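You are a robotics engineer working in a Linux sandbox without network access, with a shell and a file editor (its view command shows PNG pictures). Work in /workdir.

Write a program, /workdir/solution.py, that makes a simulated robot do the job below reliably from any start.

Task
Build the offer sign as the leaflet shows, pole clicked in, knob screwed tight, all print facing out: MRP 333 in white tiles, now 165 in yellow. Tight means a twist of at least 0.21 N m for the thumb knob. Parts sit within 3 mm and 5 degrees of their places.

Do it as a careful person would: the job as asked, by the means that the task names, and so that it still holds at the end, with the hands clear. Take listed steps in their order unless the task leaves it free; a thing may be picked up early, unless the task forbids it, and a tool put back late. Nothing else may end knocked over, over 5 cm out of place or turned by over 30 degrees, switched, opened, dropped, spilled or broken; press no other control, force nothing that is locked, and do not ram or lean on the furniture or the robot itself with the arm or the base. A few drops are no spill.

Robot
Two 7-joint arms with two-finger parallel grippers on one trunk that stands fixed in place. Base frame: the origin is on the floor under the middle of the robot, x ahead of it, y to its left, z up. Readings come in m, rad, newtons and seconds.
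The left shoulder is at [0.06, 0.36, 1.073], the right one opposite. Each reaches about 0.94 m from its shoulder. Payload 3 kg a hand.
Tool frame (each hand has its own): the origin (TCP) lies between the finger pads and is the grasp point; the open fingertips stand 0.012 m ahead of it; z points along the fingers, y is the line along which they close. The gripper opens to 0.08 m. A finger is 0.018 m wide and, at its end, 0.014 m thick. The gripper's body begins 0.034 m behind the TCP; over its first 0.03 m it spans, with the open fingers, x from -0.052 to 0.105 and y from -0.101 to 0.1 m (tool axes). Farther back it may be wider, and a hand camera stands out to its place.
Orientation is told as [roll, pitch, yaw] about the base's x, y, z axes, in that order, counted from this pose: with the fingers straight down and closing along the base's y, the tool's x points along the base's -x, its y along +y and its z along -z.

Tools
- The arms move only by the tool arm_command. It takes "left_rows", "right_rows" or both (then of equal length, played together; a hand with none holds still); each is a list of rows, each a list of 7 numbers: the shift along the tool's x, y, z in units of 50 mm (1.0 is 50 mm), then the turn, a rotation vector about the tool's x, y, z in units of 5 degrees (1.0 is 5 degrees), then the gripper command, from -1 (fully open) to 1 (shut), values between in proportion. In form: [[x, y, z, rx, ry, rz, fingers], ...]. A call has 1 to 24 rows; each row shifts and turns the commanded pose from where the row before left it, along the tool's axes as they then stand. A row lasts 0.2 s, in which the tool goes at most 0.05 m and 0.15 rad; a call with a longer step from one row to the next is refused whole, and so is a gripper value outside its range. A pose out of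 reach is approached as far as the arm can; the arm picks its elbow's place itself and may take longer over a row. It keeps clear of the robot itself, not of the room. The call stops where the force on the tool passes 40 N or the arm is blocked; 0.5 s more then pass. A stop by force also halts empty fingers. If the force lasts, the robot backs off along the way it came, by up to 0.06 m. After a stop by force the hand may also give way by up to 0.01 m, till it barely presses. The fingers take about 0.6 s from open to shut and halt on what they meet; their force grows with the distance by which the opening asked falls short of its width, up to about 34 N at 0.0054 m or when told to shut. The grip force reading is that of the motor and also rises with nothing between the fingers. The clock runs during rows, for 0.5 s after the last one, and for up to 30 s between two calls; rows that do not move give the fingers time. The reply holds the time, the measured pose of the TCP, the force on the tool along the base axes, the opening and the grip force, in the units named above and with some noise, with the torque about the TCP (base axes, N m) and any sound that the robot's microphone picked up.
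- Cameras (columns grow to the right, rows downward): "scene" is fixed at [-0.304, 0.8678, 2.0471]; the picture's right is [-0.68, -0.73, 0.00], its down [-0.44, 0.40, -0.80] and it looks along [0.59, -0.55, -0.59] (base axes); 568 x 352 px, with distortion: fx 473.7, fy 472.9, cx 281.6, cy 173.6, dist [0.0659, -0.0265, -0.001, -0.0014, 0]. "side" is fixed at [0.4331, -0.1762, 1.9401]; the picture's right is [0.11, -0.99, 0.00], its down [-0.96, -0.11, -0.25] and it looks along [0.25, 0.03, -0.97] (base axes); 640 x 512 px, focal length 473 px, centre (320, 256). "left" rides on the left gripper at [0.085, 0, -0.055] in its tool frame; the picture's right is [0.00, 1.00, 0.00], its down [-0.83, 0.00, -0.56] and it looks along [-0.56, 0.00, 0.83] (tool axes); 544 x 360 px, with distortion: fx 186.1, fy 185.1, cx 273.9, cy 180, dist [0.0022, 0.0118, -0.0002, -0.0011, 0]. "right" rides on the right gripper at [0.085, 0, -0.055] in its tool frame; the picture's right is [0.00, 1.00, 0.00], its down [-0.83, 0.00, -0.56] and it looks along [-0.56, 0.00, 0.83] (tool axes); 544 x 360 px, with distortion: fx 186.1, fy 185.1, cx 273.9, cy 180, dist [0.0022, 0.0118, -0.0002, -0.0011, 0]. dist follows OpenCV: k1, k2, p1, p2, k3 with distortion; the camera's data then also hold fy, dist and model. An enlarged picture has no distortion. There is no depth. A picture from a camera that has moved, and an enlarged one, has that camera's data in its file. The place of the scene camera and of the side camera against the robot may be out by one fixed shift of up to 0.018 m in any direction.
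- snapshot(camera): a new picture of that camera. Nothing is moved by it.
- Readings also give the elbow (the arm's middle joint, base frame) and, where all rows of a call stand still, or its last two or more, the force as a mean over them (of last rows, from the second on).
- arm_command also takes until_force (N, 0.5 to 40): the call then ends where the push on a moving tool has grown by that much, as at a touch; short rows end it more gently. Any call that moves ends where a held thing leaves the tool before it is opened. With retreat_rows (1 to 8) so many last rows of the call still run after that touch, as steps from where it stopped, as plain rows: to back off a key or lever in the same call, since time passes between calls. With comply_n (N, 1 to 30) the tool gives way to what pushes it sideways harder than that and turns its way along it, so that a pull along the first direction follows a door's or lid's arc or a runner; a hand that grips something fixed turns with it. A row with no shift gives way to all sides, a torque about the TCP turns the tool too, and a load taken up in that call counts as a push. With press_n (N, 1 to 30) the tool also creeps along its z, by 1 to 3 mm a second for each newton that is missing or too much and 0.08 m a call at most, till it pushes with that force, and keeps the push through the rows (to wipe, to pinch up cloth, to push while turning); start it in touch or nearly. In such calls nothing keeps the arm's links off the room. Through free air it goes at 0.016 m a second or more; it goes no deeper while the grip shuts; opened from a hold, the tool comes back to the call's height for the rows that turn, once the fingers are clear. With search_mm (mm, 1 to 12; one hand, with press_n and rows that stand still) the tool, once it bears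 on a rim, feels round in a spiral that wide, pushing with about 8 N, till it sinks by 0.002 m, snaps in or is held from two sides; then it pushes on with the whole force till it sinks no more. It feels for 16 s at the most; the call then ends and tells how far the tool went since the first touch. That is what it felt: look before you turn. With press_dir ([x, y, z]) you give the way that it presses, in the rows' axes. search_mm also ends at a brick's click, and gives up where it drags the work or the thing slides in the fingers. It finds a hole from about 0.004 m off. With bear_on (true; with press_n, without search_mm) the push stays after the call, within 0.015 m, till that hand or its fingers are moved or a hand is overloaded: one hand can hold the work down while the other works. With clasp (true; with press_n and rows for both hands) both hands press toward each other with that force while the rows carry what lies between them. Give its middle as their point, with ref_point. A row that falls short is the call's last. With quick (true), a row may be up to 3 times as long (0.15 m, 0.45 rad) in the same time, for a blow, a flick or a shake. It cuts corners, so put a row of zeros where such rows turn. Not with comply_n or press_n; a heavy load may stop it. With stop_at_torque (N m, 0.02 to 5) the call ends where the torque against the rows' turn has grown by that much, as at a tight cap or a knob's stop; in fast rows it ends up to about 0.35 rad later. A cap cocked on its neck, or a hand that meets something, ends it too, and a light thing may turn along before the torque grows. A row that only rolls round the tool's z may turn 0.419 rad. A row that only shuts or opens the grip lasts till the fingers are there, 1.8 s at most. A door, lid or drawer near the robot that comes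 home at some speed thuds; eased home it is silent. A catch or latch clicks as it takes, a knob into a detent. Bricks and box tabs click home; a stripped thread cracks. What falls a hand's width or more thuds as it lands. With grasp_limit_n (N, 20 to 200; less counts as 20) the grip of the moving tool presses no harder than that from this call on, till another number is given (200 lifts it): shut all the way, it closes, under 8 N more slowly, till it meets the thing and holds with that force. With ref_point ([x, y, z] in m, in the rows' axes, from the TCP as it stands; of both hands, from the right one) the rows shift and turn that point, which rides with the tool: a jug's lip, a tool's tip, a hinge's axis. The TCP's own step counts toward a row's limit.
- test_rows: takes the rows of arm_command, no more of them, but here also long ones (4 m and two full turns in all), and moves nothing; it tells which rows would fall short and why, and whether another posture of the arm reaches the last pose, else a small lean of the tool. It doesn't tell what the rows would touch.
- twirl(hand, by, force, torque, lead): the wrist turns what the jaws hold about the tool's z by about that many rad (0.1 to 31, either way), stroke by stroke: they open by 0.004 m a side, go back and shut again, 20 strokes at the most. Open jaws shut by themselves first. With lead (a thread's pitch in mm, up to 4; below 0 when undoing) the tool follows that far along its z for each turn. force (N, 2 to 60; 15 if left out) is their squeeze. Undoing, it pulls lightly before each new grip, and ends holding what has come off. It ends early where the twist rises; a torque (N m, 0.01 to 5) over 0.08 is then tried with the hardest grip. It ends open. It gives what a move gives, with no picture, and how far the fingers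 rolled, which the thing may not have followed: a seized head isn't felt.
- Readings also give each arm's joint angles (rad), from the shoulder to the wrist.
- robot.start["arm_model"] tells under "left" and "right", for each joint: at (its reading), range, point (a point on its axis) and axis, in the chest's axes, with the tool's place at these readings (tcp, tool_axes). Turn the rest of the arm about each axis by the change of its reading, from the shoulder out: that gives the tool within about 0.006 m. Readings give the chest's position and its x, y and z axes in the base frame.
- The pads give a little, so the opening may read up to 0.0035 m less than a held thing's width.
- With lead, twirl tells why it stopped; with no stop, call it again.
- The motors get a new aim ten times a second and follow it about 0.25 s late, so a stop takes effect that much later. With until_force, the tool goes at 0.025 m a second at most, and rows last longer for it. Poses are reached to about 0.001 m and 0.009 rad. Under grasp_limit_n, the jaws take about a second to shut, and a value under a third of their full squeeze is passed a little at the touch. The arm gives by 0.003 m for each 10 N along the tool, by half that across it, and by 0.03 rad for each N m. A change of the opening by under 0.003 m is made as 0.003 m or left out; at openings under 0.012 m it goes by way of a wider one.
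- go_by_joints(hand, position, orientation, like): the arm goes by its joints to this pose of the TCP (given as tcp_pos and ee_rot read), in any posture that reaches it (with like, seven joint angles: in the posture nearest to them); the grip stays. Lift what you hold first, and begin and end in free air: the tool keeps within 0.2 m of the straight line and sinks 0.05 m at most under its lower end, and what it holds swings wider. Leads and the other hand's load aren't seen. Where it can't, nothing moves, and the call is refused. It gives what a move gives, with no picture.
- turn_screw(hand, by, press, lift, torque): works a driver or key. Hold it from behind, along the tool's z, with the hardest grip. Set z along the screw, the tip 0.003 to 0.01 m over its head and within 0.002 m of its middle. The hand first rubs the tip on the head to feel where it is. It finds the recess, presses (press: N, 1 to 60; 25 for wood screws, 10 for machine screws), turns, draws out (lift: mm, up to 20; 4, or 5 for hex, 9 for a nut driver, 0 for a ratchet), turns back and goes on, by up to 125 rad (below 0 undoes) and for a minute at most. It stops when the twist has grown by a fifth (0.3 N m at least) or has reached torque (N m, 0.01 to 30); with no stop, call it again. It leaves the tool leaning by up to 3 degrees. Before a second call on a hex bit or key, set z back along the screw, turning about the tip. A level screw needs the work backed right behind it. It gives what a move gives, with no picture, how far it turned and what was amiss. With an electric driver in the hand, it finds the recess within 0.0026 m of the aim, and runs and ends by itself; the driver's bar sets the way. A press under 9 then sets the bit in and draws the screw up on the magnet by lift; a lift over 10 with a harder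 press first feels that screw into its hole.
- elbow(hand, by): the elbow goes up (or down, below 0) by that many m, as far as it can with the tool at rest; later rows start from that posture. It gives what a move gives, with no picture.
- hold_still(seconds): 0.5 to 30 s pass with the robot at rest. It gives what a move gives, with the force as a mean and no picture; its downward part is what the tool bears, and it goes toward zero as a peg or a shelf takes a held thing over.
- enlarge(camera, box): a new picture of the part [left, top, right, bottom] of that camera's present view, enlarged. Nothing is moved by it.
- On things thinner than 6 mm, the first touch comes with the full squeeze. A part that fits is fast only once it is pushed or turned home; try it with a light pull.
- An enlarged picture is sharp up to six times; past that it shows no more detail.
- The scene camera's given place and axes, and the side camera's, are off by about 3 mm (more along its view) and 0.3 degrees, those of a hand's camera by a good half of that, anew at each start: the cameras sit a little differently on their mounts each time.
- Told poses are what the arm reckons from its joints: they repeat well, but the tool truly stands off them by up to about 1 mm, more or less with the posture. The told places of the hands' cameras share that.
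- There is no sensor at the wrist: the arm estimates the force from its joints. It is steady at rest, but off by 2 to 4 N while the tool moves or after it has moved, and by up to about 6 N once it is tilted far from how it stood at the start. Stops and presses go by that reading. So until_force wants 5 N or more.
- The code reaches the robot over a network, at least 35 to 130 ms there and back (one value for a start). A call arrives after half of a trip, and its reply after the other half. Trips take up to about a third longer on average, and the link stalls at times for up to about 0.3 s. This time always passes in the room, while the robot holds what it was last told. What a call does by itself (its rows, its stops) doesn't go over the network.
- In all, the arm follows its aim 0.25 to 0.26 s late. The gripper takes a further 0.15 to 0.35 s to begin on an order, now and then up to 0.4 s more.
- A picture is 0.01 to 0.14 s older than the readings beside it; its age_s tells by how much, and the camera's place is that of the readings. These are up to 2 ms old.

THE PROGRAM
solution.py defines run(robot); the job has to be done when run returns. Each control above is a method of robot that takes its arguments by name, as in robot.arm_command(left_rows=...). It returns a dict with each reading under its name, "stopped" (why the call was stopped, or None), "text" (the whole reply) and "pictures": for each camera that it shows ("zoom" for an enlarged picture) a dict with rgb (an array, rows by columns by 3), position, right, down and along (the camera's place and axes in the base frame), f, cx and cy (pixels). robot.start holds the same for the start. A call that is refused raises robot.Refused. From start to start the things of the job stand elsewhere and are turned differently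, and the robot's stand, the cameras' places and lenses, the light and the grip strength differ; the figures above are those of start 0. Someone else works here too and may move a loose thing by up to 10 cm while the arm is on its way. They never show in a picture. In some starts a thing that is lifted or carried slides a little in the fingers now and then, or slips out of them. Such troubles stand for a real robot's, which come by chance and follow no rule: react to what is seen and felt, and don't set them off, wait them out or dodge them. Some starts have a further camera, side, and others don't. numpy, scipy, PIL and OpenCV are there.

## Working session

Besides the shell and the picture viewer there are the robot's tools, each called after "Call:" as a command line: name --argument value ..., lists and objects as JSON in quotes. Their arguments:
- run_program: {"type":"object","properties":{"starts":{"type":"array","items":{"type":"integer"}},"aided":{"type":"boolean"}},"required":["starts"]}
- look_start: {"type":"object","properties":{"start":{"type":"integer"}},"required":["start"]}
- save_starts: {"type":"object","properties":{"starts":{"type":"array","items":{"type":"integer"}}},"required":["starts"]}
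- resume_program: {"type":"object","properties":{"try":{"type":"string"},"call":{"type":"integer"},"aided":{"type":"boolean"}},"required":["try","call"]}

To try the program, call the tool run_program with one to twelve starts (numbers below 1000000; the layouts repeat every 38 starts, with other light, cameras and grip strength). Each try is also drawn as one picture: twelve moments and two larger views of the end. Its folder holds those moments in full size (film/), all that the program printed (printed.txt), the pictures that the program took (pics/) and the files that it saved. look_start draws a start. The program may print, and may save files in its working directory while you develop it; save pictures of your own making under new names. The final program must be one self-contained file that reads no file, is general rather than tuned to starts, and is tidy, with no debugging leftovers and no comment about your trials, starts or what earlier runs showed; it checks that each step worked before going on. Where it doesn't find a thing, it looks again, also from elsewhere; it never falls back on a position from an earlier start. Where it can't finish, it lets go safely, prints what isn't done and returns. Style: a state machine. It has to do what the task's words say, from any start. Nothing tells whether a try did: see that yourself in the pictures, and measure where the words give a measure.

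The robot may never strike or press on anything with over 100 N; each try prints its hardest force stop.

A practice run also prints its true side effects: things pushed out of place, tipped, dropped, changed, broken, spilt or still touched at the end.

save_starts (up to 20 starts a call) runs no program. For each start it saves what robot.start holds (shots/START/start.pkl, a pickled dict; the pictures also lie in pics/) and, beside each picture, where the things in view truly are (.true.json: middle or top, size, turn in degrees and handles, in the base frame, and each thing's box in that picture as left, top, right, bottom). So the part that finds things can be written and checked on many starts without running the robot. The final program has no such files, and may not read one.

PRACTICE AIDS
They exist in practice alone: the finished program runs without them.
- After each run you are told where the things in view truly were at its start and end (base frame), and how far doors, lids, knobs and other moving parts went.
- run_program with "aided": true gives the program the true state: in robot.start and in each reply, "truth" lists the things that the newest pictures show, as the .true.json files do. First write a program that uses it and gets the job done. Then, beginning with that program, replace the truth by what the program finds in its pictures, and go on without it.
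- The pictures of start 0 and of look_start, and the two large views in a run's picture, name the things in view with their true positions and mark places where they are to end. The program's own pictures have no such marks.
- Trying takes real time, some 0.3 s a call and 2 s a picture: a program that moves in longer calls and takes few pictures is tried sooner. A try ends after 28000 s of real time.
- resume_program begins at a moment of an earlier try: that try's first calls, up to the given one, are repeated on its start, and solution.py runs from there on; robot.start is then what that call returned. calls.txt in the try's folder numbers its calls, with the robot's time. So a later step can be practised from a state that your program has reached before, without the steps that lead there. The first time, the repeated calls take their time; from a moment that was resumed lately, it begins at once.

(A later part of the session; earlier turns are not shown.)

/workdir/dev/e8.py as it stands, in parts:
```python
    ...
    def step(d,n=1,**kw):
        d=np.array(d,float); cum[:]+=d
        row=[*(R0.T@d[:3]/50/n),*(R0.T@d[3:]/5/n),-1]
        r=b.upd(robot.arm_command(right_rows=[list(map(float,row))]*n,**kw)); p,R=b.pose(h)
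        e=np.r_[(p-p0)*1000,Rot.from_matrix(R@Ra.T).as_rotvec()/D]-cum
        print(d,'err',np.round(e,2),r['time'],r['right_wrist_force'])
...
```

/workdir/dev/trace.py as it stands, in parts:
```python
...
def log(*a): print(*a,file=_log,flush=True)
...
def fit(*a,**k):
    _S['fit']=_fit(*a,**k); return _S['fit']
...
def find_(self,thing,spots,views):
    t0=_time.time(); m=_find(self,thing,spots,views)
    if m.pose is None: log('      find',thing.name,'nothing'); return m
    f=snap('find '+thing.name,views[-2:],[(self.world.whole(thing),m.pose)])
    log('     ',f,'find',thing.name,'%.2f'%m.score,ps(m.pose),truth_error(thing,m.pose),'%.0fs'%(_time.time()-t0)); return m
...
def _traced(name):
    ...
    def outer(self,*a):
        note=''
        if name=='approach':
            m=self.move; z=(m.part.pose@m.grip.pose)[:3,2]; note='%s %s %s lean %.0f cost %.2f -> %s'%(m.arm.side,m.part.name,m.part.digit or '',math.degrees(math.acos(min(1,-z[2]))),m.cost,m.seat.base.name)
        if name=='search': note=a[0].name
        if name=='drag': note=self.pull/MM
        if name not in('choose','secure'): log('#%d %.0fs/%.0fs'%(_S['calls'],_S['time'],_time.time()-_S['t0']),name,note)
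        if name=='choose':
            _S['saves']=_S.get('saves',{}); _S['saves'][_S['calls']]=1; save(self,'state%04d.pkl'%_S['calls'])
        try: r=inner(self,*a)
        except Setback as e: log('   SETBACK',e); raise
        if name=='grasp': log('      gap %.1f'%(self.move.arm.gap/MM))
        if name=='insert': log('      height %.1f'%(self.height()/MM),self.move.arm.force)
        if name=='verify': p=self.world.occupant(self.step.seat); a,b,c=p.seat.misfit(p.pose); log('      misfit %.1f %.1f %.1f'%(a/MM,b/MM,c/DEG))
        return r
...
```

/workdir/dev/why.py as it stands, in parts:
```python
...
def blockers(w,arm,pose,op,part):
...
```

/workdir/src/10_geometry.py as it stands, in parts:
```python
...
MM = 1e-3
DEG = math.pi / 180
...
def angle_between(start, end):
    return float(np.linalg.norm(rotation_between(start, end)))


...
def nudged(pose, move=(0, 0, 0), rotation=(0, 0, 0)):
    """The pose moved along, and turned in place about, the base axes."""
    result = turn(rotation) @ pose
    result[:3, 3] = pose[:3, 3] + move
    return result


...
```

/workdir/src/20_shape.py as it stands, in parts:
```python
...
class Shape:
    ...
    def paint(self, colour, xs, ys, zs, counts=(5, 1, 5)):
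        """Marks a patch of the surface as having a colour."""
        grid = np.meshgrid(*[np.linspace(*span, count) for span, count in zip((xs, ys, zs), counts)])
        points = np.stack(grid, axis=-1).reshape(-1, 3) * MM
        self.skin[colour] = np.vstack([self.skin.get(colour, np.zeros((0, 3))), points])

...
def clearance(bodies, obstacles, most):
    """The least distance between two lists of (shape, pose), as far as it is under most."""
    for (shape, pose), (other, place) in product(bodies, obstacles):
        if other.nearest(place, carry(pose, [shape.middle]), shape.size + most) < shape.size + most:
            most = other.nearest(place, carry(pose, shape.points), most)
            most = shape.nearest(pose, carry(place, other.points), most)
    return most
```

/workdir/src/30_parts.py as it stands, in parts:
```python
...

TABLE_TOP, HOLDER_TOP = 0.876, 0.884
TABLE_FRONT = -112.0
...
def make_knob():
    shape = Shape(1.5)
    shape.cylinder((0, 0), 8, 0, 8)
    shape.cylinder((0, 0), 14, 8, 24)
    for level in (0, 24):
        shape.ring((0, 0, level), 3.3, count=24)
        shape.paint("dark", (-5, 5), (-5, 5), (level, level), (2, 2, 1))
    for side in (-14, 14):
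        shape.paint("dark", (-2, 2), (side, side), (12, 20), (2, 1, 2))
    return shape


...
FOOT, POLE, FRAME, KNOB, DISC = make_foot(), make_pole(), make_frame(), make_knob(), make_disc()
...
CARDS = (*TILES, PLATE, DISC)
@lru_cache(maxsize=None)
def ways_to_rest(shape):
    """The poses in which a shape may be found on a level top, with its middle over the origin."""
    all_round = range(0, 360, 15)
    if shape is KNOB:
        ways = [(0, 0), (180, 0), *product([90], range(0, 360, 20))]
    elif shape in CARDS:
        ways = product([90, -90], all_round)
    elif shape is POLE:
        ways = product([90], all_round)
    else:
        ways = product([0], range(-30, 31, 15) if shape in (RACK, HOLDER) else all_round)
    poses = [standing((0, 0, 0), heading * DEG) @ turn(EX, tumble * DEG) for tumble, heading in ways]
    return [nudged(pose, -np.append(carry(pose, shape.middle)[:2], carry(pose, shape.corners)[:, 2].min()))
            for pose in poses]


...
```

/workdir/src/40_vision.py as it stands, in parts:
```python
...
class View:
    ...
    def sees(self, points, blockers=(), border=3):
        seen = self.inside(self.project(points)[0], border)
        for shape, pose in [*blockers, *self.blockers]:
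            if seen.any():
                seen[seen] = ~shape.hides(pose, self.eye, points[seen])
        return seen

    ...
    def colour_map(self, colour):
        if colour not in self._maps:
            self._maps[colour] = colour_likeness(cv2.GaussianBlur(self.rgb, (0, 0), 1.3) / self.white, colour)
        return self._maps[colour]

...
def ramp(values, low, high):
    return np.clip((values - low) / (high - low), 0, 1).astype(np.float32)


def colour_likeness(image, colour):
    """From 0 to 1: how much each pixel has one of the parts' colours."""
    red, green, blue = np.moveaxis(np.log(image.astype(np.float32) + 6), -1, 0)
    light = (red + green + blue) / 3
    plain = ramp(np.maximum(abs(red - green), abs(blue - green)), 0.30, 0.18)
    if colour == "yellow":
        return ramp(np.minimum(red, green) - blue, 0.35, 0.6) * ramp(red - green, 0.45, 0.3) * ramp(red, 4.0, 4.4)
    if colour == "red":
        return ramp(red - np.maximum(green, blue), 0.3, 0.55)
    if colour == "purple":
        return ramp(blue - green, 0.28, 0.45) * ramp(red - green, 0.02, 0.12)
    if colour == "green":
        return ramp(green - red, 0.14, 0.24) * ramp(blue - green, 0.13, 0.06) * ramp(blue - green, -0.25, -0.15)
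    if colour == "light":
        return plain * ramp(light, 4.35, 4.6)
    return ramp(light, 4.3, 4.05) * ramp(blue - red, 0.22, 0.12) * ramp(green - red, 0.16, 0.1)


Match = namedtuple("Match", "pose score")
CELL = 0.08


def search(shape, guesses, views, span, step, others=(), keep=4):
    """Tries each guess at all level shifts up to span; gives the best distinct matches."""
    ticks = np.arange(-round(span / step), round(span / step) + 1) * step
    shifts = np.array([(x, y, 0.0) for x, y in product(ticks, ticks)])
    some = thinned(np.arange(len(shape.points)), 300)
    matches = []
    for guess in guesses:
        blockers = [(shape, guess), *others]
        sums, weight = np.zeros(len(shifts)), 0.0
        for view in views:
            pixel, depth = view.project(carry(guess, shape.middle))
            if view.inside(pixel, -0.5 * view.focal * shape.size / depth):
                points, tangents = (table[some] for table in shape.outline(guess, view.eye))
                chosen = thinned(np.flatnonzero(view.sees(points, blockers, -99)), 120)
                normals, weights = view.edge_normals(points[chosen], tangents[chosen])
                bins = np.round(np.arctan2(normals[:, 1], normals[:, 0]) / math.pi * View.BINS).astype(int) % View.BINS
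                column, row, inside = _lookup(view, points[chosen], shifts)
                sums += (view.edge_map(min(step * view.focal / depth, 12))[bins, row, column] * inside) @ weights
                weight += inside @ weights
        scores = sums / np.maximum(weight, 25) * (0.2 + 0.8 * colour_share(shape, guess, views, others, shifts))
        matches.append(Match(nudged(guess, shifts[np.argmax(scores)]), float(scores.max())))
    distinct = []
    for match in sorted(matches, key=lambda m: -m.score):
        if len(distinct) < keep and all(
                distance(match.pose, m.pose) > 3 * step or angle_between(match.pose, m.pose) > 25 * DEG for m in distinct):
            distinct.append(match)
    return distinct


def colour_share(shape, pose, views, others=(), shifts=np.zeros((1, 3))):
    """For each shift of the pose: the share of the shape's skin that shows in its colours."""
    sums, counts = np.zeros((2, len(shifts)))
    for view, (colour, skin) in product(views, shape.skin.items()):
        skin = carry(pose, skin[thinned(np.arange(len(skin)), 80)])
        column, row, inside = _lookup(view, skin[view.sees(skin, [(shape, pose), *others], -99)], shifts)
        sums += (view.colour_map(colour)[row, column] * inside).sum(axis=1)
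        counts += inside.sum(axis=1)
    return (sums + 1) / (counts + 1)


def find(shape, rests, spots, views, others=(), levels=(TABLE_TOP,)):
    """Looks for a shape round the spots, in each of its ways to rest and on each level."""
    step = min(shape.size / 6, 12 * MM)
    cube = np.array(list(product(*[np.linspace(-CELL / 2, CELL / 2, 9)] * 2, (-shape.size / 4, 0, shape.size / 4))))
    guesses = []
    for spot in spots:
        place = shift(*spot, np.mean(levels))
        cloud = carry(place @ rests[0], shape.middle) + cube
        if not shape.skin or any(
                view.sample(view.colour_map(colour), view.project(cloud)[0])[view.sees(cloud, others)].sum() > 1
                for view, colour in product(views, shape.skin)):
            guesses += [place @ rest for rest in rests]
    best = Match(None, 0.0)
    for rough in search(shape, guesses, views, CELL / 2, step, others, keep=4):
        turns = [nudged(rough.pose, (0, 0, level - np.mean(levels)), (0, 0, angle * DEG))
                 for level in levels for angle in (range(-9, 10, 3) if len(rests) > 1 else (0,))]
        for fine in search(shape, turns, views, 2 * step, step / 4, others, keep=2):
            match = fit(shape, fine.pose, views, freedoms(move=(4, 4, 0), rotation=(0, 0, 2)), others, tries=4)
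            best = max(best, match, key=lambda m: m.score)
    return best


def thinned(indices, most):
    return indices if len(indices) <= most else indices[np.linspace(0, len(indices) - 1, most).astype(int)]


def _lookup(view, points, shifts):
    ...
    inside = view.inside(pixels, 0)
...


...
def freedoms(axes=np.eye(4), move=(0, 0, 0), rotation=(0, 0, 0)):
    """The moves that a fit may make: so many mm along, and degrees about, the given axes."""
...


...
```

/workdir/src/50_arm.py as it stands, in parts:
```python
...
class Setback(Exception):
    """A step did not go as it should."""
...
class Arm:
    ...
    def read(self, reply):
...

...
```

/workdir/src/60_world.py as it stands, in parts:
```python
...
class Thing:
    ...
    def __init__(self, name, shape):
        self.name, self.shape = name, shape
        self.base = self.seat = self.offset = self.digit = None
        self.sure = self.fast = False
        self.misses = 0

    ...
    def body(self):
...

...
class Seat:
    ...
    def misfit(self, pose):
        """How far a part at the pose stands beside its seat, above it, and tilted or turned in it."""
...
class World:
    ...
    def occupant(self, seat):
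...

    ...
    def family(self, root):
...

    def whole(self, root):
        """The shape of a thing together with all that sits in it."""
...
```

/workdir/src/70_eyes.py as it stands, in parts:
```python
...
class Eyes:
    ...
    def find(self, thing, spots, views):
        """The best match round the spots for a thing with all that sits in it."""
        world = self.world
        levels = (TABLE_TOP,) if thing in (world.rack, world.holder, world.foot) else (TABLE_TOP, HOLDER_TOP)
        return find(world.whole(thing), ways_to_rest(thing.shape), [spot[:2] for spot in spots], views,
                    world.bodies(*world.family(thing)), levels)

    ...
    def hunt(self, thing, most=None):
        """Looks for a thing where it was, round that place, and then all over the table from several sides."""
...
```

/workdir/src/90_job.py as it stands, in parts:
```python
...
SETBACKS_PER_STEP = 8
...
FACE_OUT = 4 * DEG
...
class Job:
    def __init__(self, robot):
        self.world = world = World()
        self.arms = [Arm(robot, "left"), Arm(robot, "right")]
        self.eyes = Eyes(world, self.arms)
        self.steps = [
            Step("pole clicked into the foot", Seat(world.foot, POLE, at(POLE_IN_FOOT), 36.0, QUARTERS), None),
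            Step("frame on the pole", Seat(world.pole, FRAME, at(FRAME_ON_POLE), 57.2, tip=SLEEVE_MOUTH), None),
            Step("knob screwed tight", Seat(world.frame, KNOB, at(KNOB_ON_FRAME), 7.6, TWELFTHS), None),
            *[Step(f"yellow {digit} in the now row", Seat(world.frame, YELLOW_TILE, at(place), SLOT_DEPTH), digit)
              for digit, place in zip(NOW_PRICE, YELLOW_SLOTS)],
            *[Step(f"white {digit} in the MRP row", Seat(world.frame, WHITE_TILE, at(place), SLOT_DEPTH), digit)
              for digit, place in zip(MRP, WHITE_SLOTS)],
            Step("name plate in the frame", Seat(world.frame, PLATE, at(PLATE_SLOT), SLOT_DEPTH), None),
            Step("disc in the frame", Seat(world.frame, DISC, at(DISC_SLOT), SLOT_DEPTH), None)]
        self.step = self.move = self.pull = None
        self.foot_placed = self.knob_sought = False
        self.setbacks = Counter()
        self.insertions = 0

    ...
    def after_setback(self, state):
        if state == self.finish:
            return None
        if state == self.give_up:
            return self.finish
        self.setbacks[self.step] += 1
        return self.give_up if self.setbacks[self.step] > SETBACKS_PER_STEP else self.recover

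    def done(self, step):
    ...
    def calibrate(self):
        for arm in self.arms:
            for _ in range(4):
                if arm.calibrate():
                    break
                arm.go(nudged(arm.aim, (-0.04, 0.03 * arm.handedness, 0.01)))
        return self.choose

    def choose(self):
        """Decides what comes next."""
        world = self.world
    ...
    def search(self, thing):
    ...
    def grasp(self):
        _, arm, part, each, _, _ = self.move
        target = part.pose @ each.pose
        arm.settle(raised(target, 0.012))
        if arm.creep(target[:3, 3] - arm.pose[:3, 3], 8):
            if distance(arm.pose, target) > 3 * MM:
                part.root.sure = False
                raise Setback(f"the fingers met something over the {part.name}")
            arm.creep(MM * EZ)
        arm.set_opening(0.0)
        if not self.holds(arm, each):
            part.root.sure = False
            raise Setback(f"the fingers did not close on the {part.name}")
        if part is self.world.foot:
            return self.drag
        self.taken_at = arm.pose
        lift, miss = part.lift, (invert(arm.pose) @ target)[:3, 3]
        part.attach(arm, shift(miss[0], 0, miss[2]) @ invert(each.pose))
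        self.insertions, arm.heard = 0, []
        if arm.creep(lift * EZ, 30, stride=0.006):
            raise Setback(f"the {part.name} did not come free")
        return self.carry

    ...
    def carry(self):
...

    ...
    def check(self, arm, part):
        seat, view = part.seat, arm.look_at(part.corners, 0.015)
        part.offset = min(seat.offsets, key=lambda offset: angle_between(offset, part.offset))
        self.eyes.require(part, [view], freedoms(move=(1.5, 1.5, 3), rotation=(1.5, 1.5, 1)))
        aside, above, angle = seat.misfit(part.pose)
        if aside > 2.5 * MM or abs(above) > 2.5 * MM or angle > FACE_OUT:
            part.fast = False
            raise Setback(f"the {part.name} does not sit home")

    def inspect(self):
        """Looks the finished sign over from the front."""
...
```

View /workdir/v/a.png

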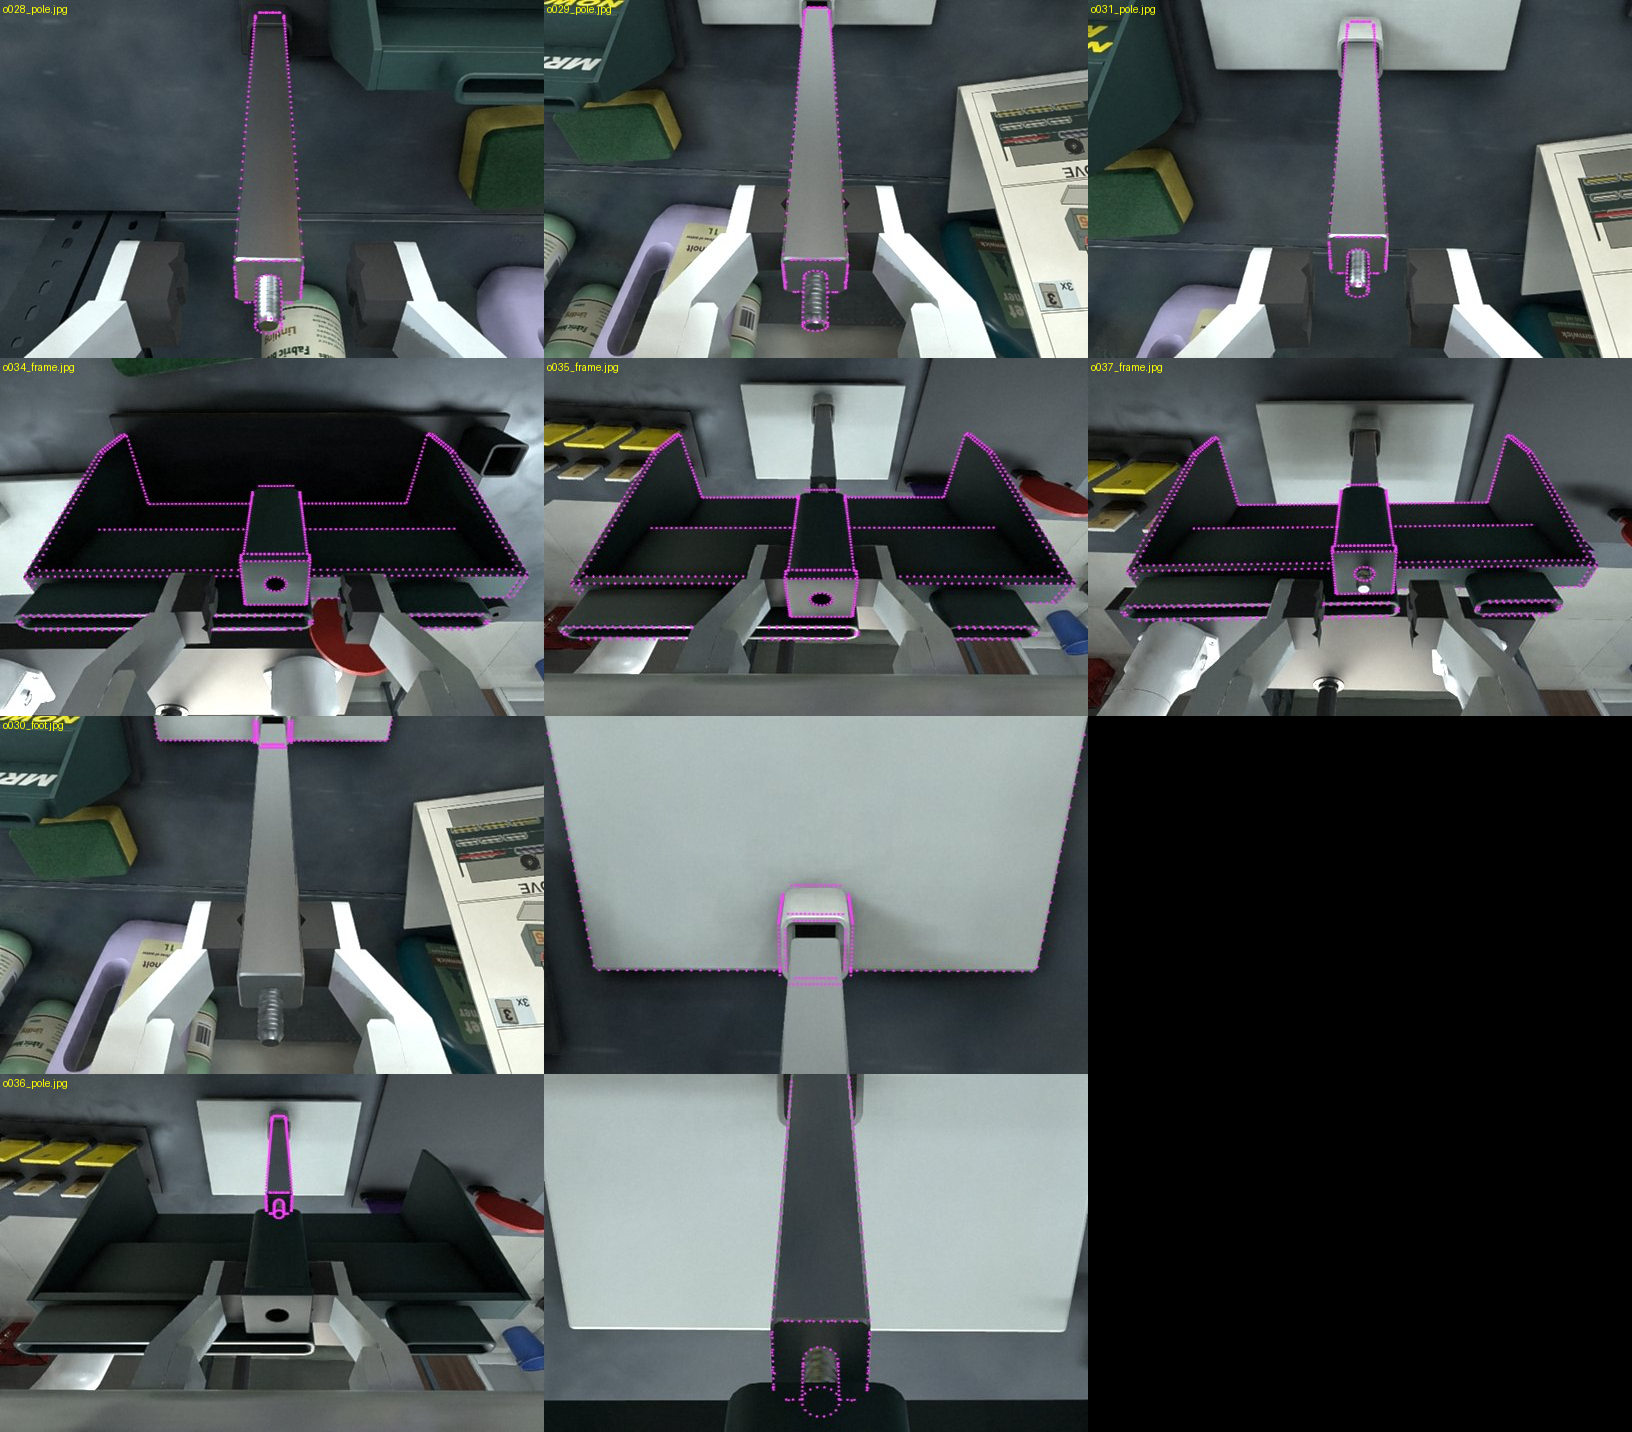

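```bash
cd /workdir
python3 - <<'E'
import re
def sub(f,a,b,n=1):
    s=open(f).read(); assert s.count(a)>=1,(f,a); open(f,'w').write(s.replace(a,b) if n==0 else s.replace(a,b,n))
f='src/40_vision.py'
sub(f,'''    if colour == "light":
        return plain * ramp(light, 4.35, 4.6)
''','''    if colour == "light":
        return plain * ramp(light, 4.35, 4.6)
    if colour == "black":
        return ramp(light, 3.4, 3.1)
''')
sub(f,'''        scores = sums / np.maximum(weight, 25) * (0.2 + 0.8 * colour_share(shape, guess, views, others, shifts))
        matches''','''        scores = sums / np.maximum(weight, 25) * (0.2 + 0.8 * colour_share(shape, guess, views, others, shifts))
        scores *= exposure(shape, guess, views, others, shifts)
        matches''')
sub(f,'''def colour_share(shape, pose, views, others=(), shifts=np.zeros((1, 3))):
    """For each shift of the pose: the share of the shape's skin that shows in its colours."""
    sums, counts = np.zeros((2, len(shifts)))
    for view, (colour, skin) in product(views, shape.skin.items()):
        skin = carry(pose, skin[thinned(np.arange(len(skin)), 80)])
        column, row, inside = _lookup(view, skin[view.sees(skin, [(shape, pose), *others], -99)], shifts)
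        sums += (view.colour_map(colour)[row, column] * inside).sum(axis=1)
        counts += inside.sum(axis=1)
    return (sums + 1) / (counts + 1)
''','''def colour_share(shape, pose, views, others=(), shifts=NO_SHIFT):
    """For each shift of the pose: the least share of any of the shape's colours that shows where it should."""
    least = np.ones(len(shifts))
    for colour, skin in shape.skin.items():
        skin = carry(pose, skin[thinned(np.arange(len(skin)), 80)])
        sums, counts = np.ones((2, len(shifts)))
        for view in views:
            column, row, inside = _lookup(view, skin[view.sees(skin, [(shape, pose), *others], -99)], shifts)
            sums += (view.colour_map(colour)[row, column] * inside).sum(axis=1)
            counts += inside.sum(axis=1)
        least = np.minimum(least, sums / counts)
    return least


def exposure(shape, pose, views, others, shifts=NO_SHIFT):
    """For each shift of the pose: 1, or less where the shape would be hidden for the most part."""
    points = carry(pose, shape.points[thinned(np.arange(len(shape.points)), 9)]) + shifts[:, None]
    seen = np.any([view.sees(points.reshape(-1, 3), others) for view in views], axis=0)
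    return np.minimum(seen.reshape(len(shifts), -1).mean(axis=1) / 0.6, 1.0)


def rests_freely(shape, pose, others):
    """Whether a shape at this pose is neither sunk into a larger thing nor afloat."""
    gap = clearance([(shape, pose)], [body for body in others if body[0].size > shape.size], 3 * MM)
    return gap > -2.5 * MM and (gap < 3 * MM or carry(pose, shape.corners)[:, 2].min() < TABLE_TOP + MM)
''')
sub(f,'CELL = 0.08\n','CELL = 0.08\nNO_SHIFT = np.zeros((1, 3))\n')
sub(f,'''        turns = [nudged(rough.pose, (0, 0, level - np.mean(levels)), (0, 0, angle * DEG))
                 for level in levels for angle in (range(-9, 10, 3) if len(rests) > 1 else (0,))]
        for fine in search(shape, turns, views, 2 * step, step / 4, others, keep=2):
            match = fit(shape, fine.pose, views, freedoms(move=(4, 4, 0), rotation=(0, 0, 2)), others, tries=4)
            best = max(best, match, key=lambda m: m.score)
    return best
''','''        for level in levels:
            turns = [nudged(rough.pose, (0, 0, level - np.mean(levels)), (0, 0, angle * DEG)) for angle in range(-9, 10, 3)]
            pose = search(shape, turns, views, 2 * step, step / 4, others, keep=1)[0].pose
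            if rests_freely(shape, pose, others):
                pose, score = fit(shape, pose, views, freedoms(move=(4, 4, 0), rotation=(0, 0, 2)), others, tries=4)
                best = max(best, Match(pose, score * exposure(shape, pose, views, others)[0]), key=lambda m: m.score)
    return best
''')
f='src/30_parts.py'
sub(f,'''        shape.paint("dark", (-5, 5), (-5, 5), (level, level), (2, 2, 1))
''','''        shape.paint("dark", (-5, 5), (-5, 5), (level, level), (2, 2, 1))
        shape.paint("black", (-1, 1), (-1, 1), (level, level), (3, 3, 1))
''')
sub(f,'TABLE_TOP, HOLDER_TOP = 0.876, 0.884','TABLE_TOP, HOLDER_TOP, FOOT_TOP = 0.876, 0.884, 0.888')
sub(f,'''def ways_to_rest(shape):
    """The poses in which a shape may be found on a level top, with its middle over the origin."""
    all_round = range(0, 360, 15)
    if shape is KNOB:
        ways = [(0, 0), (180, 0), *product([90], range(0, 360, 20))]
''','''def ways_to_rest(shape, fallen=True):
    """The poses in which a shape may be found on a level top, with its middle over the origin."""
    all_round = range(0, 360, 15)
    if shape is KNOB:
        ways = [(0, 0), (180, 0), *product([90] * fallen, range(0, 360, 20))]
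''')
f='src/70_eyes.py'
sub(f,'''(TABLE_TOP, HOLDER_TOP)
        return find(world.whole(thing), ways_to_rest(thing.shape), [spot''','''(TABLE_TOP, HOLDER_TOP, FOOT_TOP)
        return find(world.whole(thing), ways_to_rest(thing.shape, thing.handled), [spot''')
f='src/60_world.py'
sub(f,'self.sure = self.fast = False','self.sure = self.fast = self.handled = False')
f='src/90_job.py'
sub(f,'''        self.taken_at = arm.pose
''','''        self.taken_at, part.handled = arm.pose, True
''')
sub(f,'self.step = self.move = self.pull = None','self.step = self.move = self.pull = self.taken_at = None')
sub(f,'''        aside, above, angle = seat.misfit(part.pose)
        if aside > 2.5 * MM or abs(above) > 2.5 * MM or angle > FACE_OUT:
            part.fast = False
            raise Setback(f"the {part.name} does not sit home")
''','''        aside, above, angle = seat.misfit(part.pose)
        if aside > 2.5 * MM or above > 2.5 * MM or angle > FACE_OUT:
            part.fast = False
            raise Setback(f"the {part.name} does not sit home")
        part.offset = home
''')
sub(f,'''        part.offset = min(seat.offsets, key=lambda offset: angle_between(offset, part.offset))
''','''        part.offset = home = min(seat.offsets, key=lambda offset: angle_between(offset, part.offset))
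''')
sub(f,'''        self.setbacks[self.step] += 1
        return self.give_up if self.setbacks[self.step] > SETBACKS_PER_STEP else self.recover
''','''        self.setbacks[self.step] += 1
        return self.give_up if self.setbacks[self.step] > SETBACKS_PER_STEP + 2 else self.recover
''')
sub(f,'''                    break
        return self.choose

    def give_up''','''                    break
        return self.give_up if self.setbacks[self.step] > SETBACKS_PER_STEP else self.choose

    def give_up''')
f='dev/trace.py'
sub(f,'''    if m.pose is None: log(''','''    if thing.shape in(KNOB,*CARDS,POLE):
        _S['nf']=_S.get('nf',0)+1; w=self.world
        _pickle.dump({'name':thing.name,'spots':spots,'views':[(v.rgb,v.camera,v.focal,v.centre+.5,v.white,v.blockers[0][1]) for v in views],'others':[(t.name,t.pose) for t in w.things if t.known and t not in w.family(thing)],'truth':_S['truth']},open('find%02d.pkl'%_S['nf'],'wb'))
    if m.pose is None: log(''')
sub(f,"p=self.world.occupant(self.step.seat); a,b,c=p.seat.misfit(p.pose)","p=self.world.occupant(self.step.seat); a,b,c=p.seat.misfit(_S['fit'].pose)")
E
cat > dev/stop_plan.py <<'E'
def plan_pull(self):
    self.eyes.hunt(self.world.knob, 8)
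    log('END', _S['calls'], _time.time()-_S['t0'])
    return None
Job.plan_pull=plan_pull
E
python3 build.py dev/trace.py dev/stop_plan.py; cat build.py
```

```text
2053 lines
import sys,glob
extra=sys.argv[1:]
text=''.join(open(f).read() for f in sorted(glob.glob('/workdir/src/*.py')))+''.join('\n\n'+open(f).read() for f in extra)
compile(text,'solution.py','exec'); open('/workdir/solution.py','w').write(text); print(len(text.split('\n')),'lines')
```

Call:
run_program --starts '[5,9,14,18,20,30]' --aided true

```text
start 5: the program ran to its end; ended at 128 s after 63 calls; force stops 0; side effects: none; picture: runs/027_start5/film.png
truly, at the start (base frame, m): sign foot middle [0.74, -0.008, 0.9], turned -90.0 degrees; sign frame middle [0.763, -0.296, 0.944], turned 85.0 degrees; name plate middle [0.648, -0.231, 0.906], turned -97.0 degrees; offer disc middle [0.654, -0.343, 0.929], turned -97.0 degrees; white number three tile middle [0.652, 0.399, 0.905], turned -90.0 degrees; white number three tile middle [0.652, 0.285, 0.905], turned -90.0 degrees; white number three tile middle [0.652, 0.171, 0.905], turned -90.0 degrees; yellow number one tile middle [0.708, 0.285, 0.914], turned -90.0 degrees; yellow number six tile middle [0.708, 0.171, 0.914], turned -90.0 degrees; yellow number five tile middle [0.708, 0.399, 0.914], turned -90.0 degrees; sign pole middle [0.778, -0.437, 0.974], turned -97.0 degrees; thumb knob middle [0.681, -0.221, 0.896], turned 79.0 degrees; sign parts holder middle [0.713, -0.31, 0.895], turned -97.0 degrees; white number two tile middle [0.652, 0.228, 0.905], turned -90.0 degrees; white number eight tile middle [0.652, 0.342, 0.905], turned -90.0 degrees; sponge middle [0.885, -0.21, 0.892]
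truly, at the end (base frame, m): sign foot middle [0.74, -0.008, 0.9], turned -90.0 degrees; sign frame middle [0.763, -0.296, 0.944], turned 85.0 degrees; name plate middle [0.648, -0.231, 0.906], turned -97.0 degrees; offer disc middle [0.654, -0.343, 0.929], turned -97.0 degrees; white number three tile middle [0.652, 0.399, 0.905], turned -90.0 degrees; white number three tile middle [0.652, 0.285, 0.905], turned -90.0 degrees; white number three tile middle [0.652, 0.171, 0.905], turned -90.0 degrees; yellow number one tile middle [0.708, 0.285, 0.914], turned -90.0 degrees; yellow number six tile middle [0.708, 0.171, 0.914], turned -90.0 degrees; yellow number five tile middle [0.708, 0.399, 0.914], turned -90.0 degrees; sign pole middle [0.778, -0.437, 0.974], turned -97.0 degrees; thumb knob middle [0.681, -0.221, 0.896], turned 79.0 degrees; yellow number eight tile middle [0.708, 0.228, 0.914], turned -90.0 degrees; white number two tile middle [0.652, 0.228, 0.905], turned -90.0 degrees; sponge middle [0.885, -0.21, 0.892]; floor cleaner cap middle [1.047, -0.147, 1.115], turned -98.0 degrees
truly, parts that move: spray bottle trigger turns from 0 (shut) to 20 (open) degrees: -0 at the start, -0 to -0 on the way, -0 at the end
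Not done: pole clicked into the foot; frame on the pole; knob screwed tight; yellow 1 in the now row; yellow 6 in the now row; yellow 5 in the now row; white 3 in the MRP row; white 3 in the MRP row; white 3 in the MRP row; name plate in the frame; disc in the frame.

start 9: the program ran to its end; ended at 77 s after 41 calls; force stops 0; side effects: none; picture: runs/027_start9/film.png
truly, at the start (base frame, m): sign foot middle [0.772, -0.116, 0.9], turned -83.0 degrees; sign frame middle [0.768, -0.366, 0.944], turned -92.0 degrees; name plate middle [0.651, -0.314, 0.906], turned -92.0 degrees; offer disc middle [0.667, -0.425, 0.929], turned -92.0 degrees; white number three tile middle [0.652, 0.299, 0.905], turned -90.0 degrees; white number three tile middle [0.652, 0.185, 0.905], turned -90.0 degrees; white number three tile middle [0.652, 0.071, 0.905], turned -90.0 degrees; yellow number one tile middle [0.708, 0.185, 0.914], turned -90.0 degrees; yellow number six tile middle [0.708, 0.071, 0.914], turned -90.0 degrees; yellow number five tile middle [0.708, 0.299, 0.914], turned -90.0 degrees; sign pole middle [0.8, -0.507, 0.974], turned -92.0 degrees; thumb knob middle [0.692, -0.506, 0.896], turned -36.0 degrees; white number eight tile middle [0.652, 0.242, 0.905], turned -90.0 degrees; white number two tile middle [0.652, 0.128, 0.905], turned -90.0 degrees; yellow number seven tile middle [0.708, 0.242, 0.914], turned -90.0 degrees; yellow number eight tile middle [0.708, 0.128, 0.914], turned -90.0 degrees
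truly, at the end (base frame, m): sign foot middle [0.772, -0.116, 0.9], turned -83.0 degrees; sign frame middle [0.768, -0.366, 0.944], turned -92.0 degrees; name plate middle [0.651, -0.314, 0.906], turned -92.0 degrees; offer disc middle [0.667, -0.425, 0.929], turned -92.0 degrees; white number three tile middle [0.652, 0.299, 0.905], turned -90.0 degrees; white number three tile middle [0.652, 0.185, 0.905], turned -90.0 degrees; white number three tile middle [0.652, 0.071, 0.905], turned -90.0 degrees; yellow number one tile middle [0.708, 0.185, 0.914], turned -90.0 degrees; yellow number six tile middle [0.708, 0.071, 0.914], turned -90.0 degrees; yellow number five tile middle [0.708, 0.299, 0.914], turned -90.0 degrees; sign pole middle [0.8, -0.507, 0.974], turned -92.0 degrees; thumb knob middle [0.692, -0.506, 0.896], turned -36.0 degrees; sign parts holder middle [0.723, -0.386, 0.895], turned -92.0 degrees; sponge middle [0.885, -0.31, 0.892]; spray bottle trigger middle [0.885, -0.733, 1.101], turned to -0.0 degrees (shut 0.0, open 20.0); spray bottle middle [0.885, -0.77, 1.011], turned -90.0 degrees
truly, parts that move: spray bottle trigger turns from 0 (shut) to 20 (open) degrees: -0 at the start, -0 to -0 on the way, -0 at the end
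Not done: pole clicked into the foot; frame on the pole; knob screwed tight; yellow 1 in the now row; yellow 6 in the now row; yellow 5 in the now row; white 3 in the MRP row; white 3 in the MRP row; white 3 in the MRP row; name plate in the frame; disc in the frame.

start 14: the program ran to its end; ended at 99 s after 49 calls; force stops 0; side effects: none; picture: runs/027_start14/film.png
truly, at the start (base frame, m): sign foot middle [0.674, 0.09, 0.9], turned -72.0 degrees; sign frame middle [0.717, -0.166, 0.944], turned -90.0 degrees; name plate middle [0.598, -0.118, 0.906], turned -90.0 degrees; offer disc middle [0.618, -0.228, 0.929], turned -90.0 degrees; white number three tile middle [0.602, 0.499, 0.905], turned -90.0 degrees; white number three tile middle [0.602, 0.385, 0.905], turned -90.0 degrees; white number three tile middle [0.602, 0.271, 0.905], turned -90.0 degrees; yellow number one tile middle [0.658, 0.385, 0.914], turned -90.0 degrees; yellow number six tile middle [0.658, 0.271, 0.914], turned -90.0 degrees; yellow number five tile middle [0.658, 0.499, 0.914], turned -90.0 degrees; sign pole middle [0.753, -0.306, 0.974], turned -90.0 degrees; thumb knob middle [0.656, -0.381, 0.888], turned 84.0 degrees; sign parts holder middle [0.673, -0.188, 0.895], turned -90.0 degrees; white number two tile middle [0.602, 0.328, 0.905], turned -90.0 degrees; sponge middle [0.835, -0.11, 0.892]; white number eight tile middle [0.602, 0.442, 0.905], turned -90.0 degrees
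truly, at the end (base frame, m): sign foot middle [0.674, 0.09, 0.9], turned -72.0 degrees; sign frame middle [0.717, -0.166, 0.944], turned -90.0 degrees; name plate middle [0.598, -0.118, 0.906], turned -90.0 degrees; offer disc middle [0.618, -0.228, 0.929], turned -90.0 degrees; white number three tile middle [0.602, 0.499, 0.905], turned -90.0 degrees; white number three tile middle [0.602, 0.385, 0.905], turned -90.0 degrees; white number three tile middle [0.602, 0.271, 0.905], turned -90.0 degrees; yellow number one tile middle [0.658, 0.385, 0.914], turned -90.0 degrees; yellow number six tile middle [0.658, 0.271, 0.914], turned -90.0 degrees; yellow number five tile middle [0.658, 0.499, 0.914], turned -90.0 degrees; sign pole middle [0.753, -0.306, 0.974], turned -90.0 degrees; thumb knob middle [0.575, -0.402, 0.888], turned 60.0 degrees; sign parts holder middle [0.673, -0.188, 0.895], turned -90.0 degrees; spray bottle middle [0.835, -0.57, 1.011], turned -90.0 degrees; spray bottle trigger middle [0.835, -0.534, 1.101], turned to -0.0 degrees (shut 0.0, open 20.0); white number eight tile middle [0.602, 0.442, 0.905], turned -90.0 degrees
truly, parts that move: spray bottle trigger turns from 0 (shut) to 20 (open) degrees: -0 at the start, -0 to -0 on the way, -0 at the end
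Not done: pole clicked into the foot; frame on the pole; knob screwed tight; yellow 1 in the now row; yellow 6 in the now row; yellow 5 in the now row; white 3 in the MRP row; white 3 in the MRP row; white 3 in the MRP row; name plate in the frame; disc in the frame.

start 18: the program ran to its end; ended at 77 s after 41 calls; force stops 0; side effects: none; picture: runs/027_start18/film.png
truly, at the start (base frame, m): sign foot middle [0.669, 0.091, 0.9], turned -97.0 degrees; sign frame middle [0.837, 0.072, 0.936], turned 103.0 degrees; name plate middle [0.585, -0.139, 0.906], turned -89.0 degrees; offer disc middle [0.607, -0.249, 0.929], turned -89.0 degrees; white number three tile middle [0.602, 0.499, 0.905], turned -90.0 degrees; white number three tile middle [0.602, 0.385, 0.905], turned -90.0 degrees; white number three tile middle [0.602, 0.271, 0.905], turned -90.0 degrees; yellow number one tile middle [0.658, 0.385, 0.914], turned -90.0 degrees; yellow number six tile middle [0.658, 0.271, 0.914], turned -90.0 degrees; yellow number five tile middle [0.658, 0.499, 0.914], turned -90.0 degrees; sign pole middle [0.744, -0.324, 0.974], turned -89.0 degrees; thumb knob middle [0.712, -0.265, 0.896], turned -2.0 degrees; white number two tile middle [0.602, 0.328, 0.905], turned -90.0 degrees; yellow number eight tile middle [0.658, 0.328, 0.914], turned -90.0 degrees; white number eight tile middle [0.602, 0.442, 0.905], turned -90.0 degrees; sign parts holder middle [0.661, -0.207, 0.895], turned -89.0 degrees
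truly, at the end (base frame, m): sign foot middle [0.669, 0.091, 0.9], turned -97.0 degrees; sign frame middle [0.837, 0.072, 0.936], turned 103.0 degrees; name plate middle [0.585, -0.139, 0.906], turned -89.0 degrees; offer disc middle [0.607, -0.249, 0.929], turned -89.0 degrees; white number three tile middle [0.602, 0.499, 0.905], turned -90.0 degrees; white number three tile middle [0.602, 0.385, 0.905], turned -90.0 degrees; white number three tile middle [0.602, 0.271, 0.905], turned -90.0 degrees; yellow number one tile middle [0.658, 0.385, 0.914], turned -90.0 degrees; yellow number six tile middle [0.658, 0.271, 0.914], turned -90.0 degrees; yellow number five tile middle [0.658, 0.499, 0.914], turned -90.0 degrees; sign pole middle [0.744, -0.324, 0.974], turned -89.0 degrees; thumb knob middle [0.712, -0.265, 0.896], turned -2.0 degrees; sign parts holder middle [0.661, -0.207, 0.895], turned -89.0 degrees; sponge middle [0.835, -0.11, 0.892]; price card middle [0.916, -0.305, 1.215], turned -90.0 degrees; bleach cap middle [1.026, -0.262, 1.072], turned -50.0 degrees
truly, parts that move: spray bottle trigger turns from 0 (shut) to 20 (open) degrees: -0 at the start, -0 to -0 on the way, -0 at the end
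Not done: pole clicked into the foot; frame on the pole; knob screwed tight; yellow 1 in the now row; yellow 6 in the now row; yellow 5 in the now row; white 3 in the MRP row; white 3 in the MRP row; white 3 in the MRP row; name plate in the frame; disc in the frame.

start 20: the program ran to its end; ended at 88 s after 45 calls; force stops 0; side effects: none; picture: runs/027_start20/film.png
truly, at the start (base frame, m): sign foot middle [0.773, -0.054, 0.9], turned -100.0 degrees; sign frame middle [0.806, -0.328, 0.944], turned 96.0 degrees; name plate middle [0.702, -0.275, 0.906], turned -93.0 degrees; offer disc middle [0.715, -0.386, 0.929], turned -93.0 degrees; white number three tile middle [0.702, 0.349, 0.905], turned -90.0 degrees; white number three tile middle [0.702, 0.235, 0.905], turned -90.0 degrees; white number three tile middle [0.702, 0.121, 0.905], turned -90.0 degrees; yellow number one tile middle [0.758, 0.235, 0.914], turned -90.0 degrees; yellow number six tile middle [0.758, 0.121, 0.914], turned -90.0 degrees; yellow number five tile middle [0.758, 0.349, 0.914], turned -90.0 degrees; sign pole middle [0.845, -0.471, 0.974], turned -93.0 degrees; thumb knob middle [0.976, -0.44, 0.888], turned -22.0 degrees; white number eight tile middle [0.702, 0.292, 0.905], turned -90.0 degrees; yellow number seven tile middle [0.758, 0.292, 0.914], turned -90.0 degrees; white number two tile middle [0.702, 0.178, 0.905], turned -90.0 degrees; number tile holder middle [0.73, 0.235, 0.887], turned -90.0 degrees
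truly, at the end (base frame, m): sign foot middle [0.773, -0.054, 0.9], turned -100.0 degrees; sign frame middle [0.806, -0.328, 0.944], turned 96.0 degrees; name plate middle [0.702, -0.275, 0.906], turned -93.0 degrees; offer disc middle [0.715, -0.386, 0.929], turned -93.0 degrees; white number three tile middle [0.702, 0.349, 0.905], turned -90.0 degrees; white number three tile middle [0.702, 0.235, 0.905], turned -90.0 degrees; white number three tile middle [0.702, 0.121, 0.905], turned -90.0 degrees; yellow number one tile middle [0.758, 0.235, 0.914], turned -90.0 degrees; yellow number six tile middle [0.758, 0.121, 0.914], turned -90.0 degrees; yellow number five tile middle [0.758, 0.349, 0.914], turned -90.0 degrees; sign pole middle [0.845, -0.471, 0.974], turned -93.0 degrees; thumb knob middle [0.976, -0.44, 0.888], turned -22.0 degrees; price card middle [1.016, -0.455, 1.215], turned -90.0 degrees; bleach cap middle [1.126, -0.412, 1.072], turned -50.0 degrees; sign parts holder middle [0.772, -0.349, 0.895], turned -93.0 degrees; sponge middle [0.935, -0.26, 0.892]
truly, parts that move: spray bottle trigger turns from 0 (shut) to 20 (open) degrees: -0 at the start, -0 to -0 on the way, -0 at the end
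Not done: pole clicked into the foot; frame on the pole; knob screwed tight; yellow 1 in the now row; yellow 6 in the now row; yellow 5 in the now row; white 3 in the MRP row; white 3 in the MRP row; white 3 in the MRP row; name plate in the frame; disc in the frame.

start 30: the program ran to its end; ended at 78 s after 41 calls; force stops 0; side effects: none; picture: runs/027_start30/film.png
truly, at the start (base frame, m): sign foot middle [0.66, 0.086, 0.9], turned -76.0 degrees; sign frame middle [0.714, -0.153, 0.944], turned -90.0 degrees; name plate middle [0.595, -0.105, 0.906], turned -90.0 degrees; offer disc middle [0.615, -0.215, 0.929], turned -90.0 degrees; white number three tile middle [0.602, 0.499, 0.905], turned -90.0 degrees; white number three tile middle [0.602, 0.385, 0.905], turned -90.0 degrees; white number three tile middle [0.602, 0.271, 0.905], turned -90.0 degrees; yellow number one tile middle [0.658, 0.385, 0.914], turned -90.0 degrees; yellow number six tile middle [0.658, 0.271, 0.914], turned -90.0 degrees; yellow number five tile middle [0.658, 0.499, 0.914], turned -90.0 degrees; sign pole middle [0.75, -0.293, 0.974], turned -90.0 degrees; thumb knob middle [0.638, -0.305, 0.896], turned 15.0 degrees; white number two tile middle [0.602, 0.328, 0.905], turned -90.0 degrees; yellow number eight tile middle [0.658, 0.328, 0.914], turned -90.0 degrees; white number eight tile middle [0.602, 0.442, 0.905], turned -90.0 degrees; yellow number seven tile middle [0.658, 0.442, 0.914], turned -90.0 degrees
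truly, at the end (base frame, m): sign foot middle [0.66, 0.086, 0.9], turned -76.0 degrees; sign frame middle [0.714, -0.153, 0.944], turned -90.0 degrees; name plate middle [0.595, -0.105, 0.906], turned -90.0 degrees; offer disc middle [0.615, -0.215, 0.929], turned -90.0 degrees; white number three tile middle [0.602, 0.499, 0.905], turned -90.0 degrees; white number three tile middle [0.602, 0.385, 0.905], turned -90.0 degrees; white number three tile middle [0.602, 0.271, 0.905], turned -90.0 degrees; yellow number one tile middle [0.658, 0.385, 0.914], turned -90.0 degrees; yellow number six tile middle [0.658, 0.271, 0.914], turned -90.0 degrees; yellow number five tile middle [0.658, 0.499, 0.914], turned -90.0 degrees; sign pole middle [0.75, -0.293, 0.974], turned -90.0 degrees; thumb knob middle [0.638, -0.305, 0.896], turned 15.0 degrees; sign parts holder middle [0.67, -0.175, 0.895], turned -90.0 degrees; sponge middle [0.835, -0.11, 0.892]; spray bottle trigger middle [0.835, -0.534, 1.101], turned to -0.0 degrees (shut 0.0, open 20.0); spray bottle middle [0.835, -0.57, 1.011], turned -90.0 degrees
truly, parts that move: spray bottle trigger turns from 0 (shut) to 20 (open) degrees: -0 at the start, -0 to -0 on the way, -0 at the end
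Not done: pole clicked into the foot; frame on the pole; knob screwed tight; yellow 1 in the now row; yellow 6 in the now row; yellow 5 in the now row; white 3 in the MRP row; white 3 in the MRP row; white 3 in the MRP row; name plate in the frame; disc in the frame.
```

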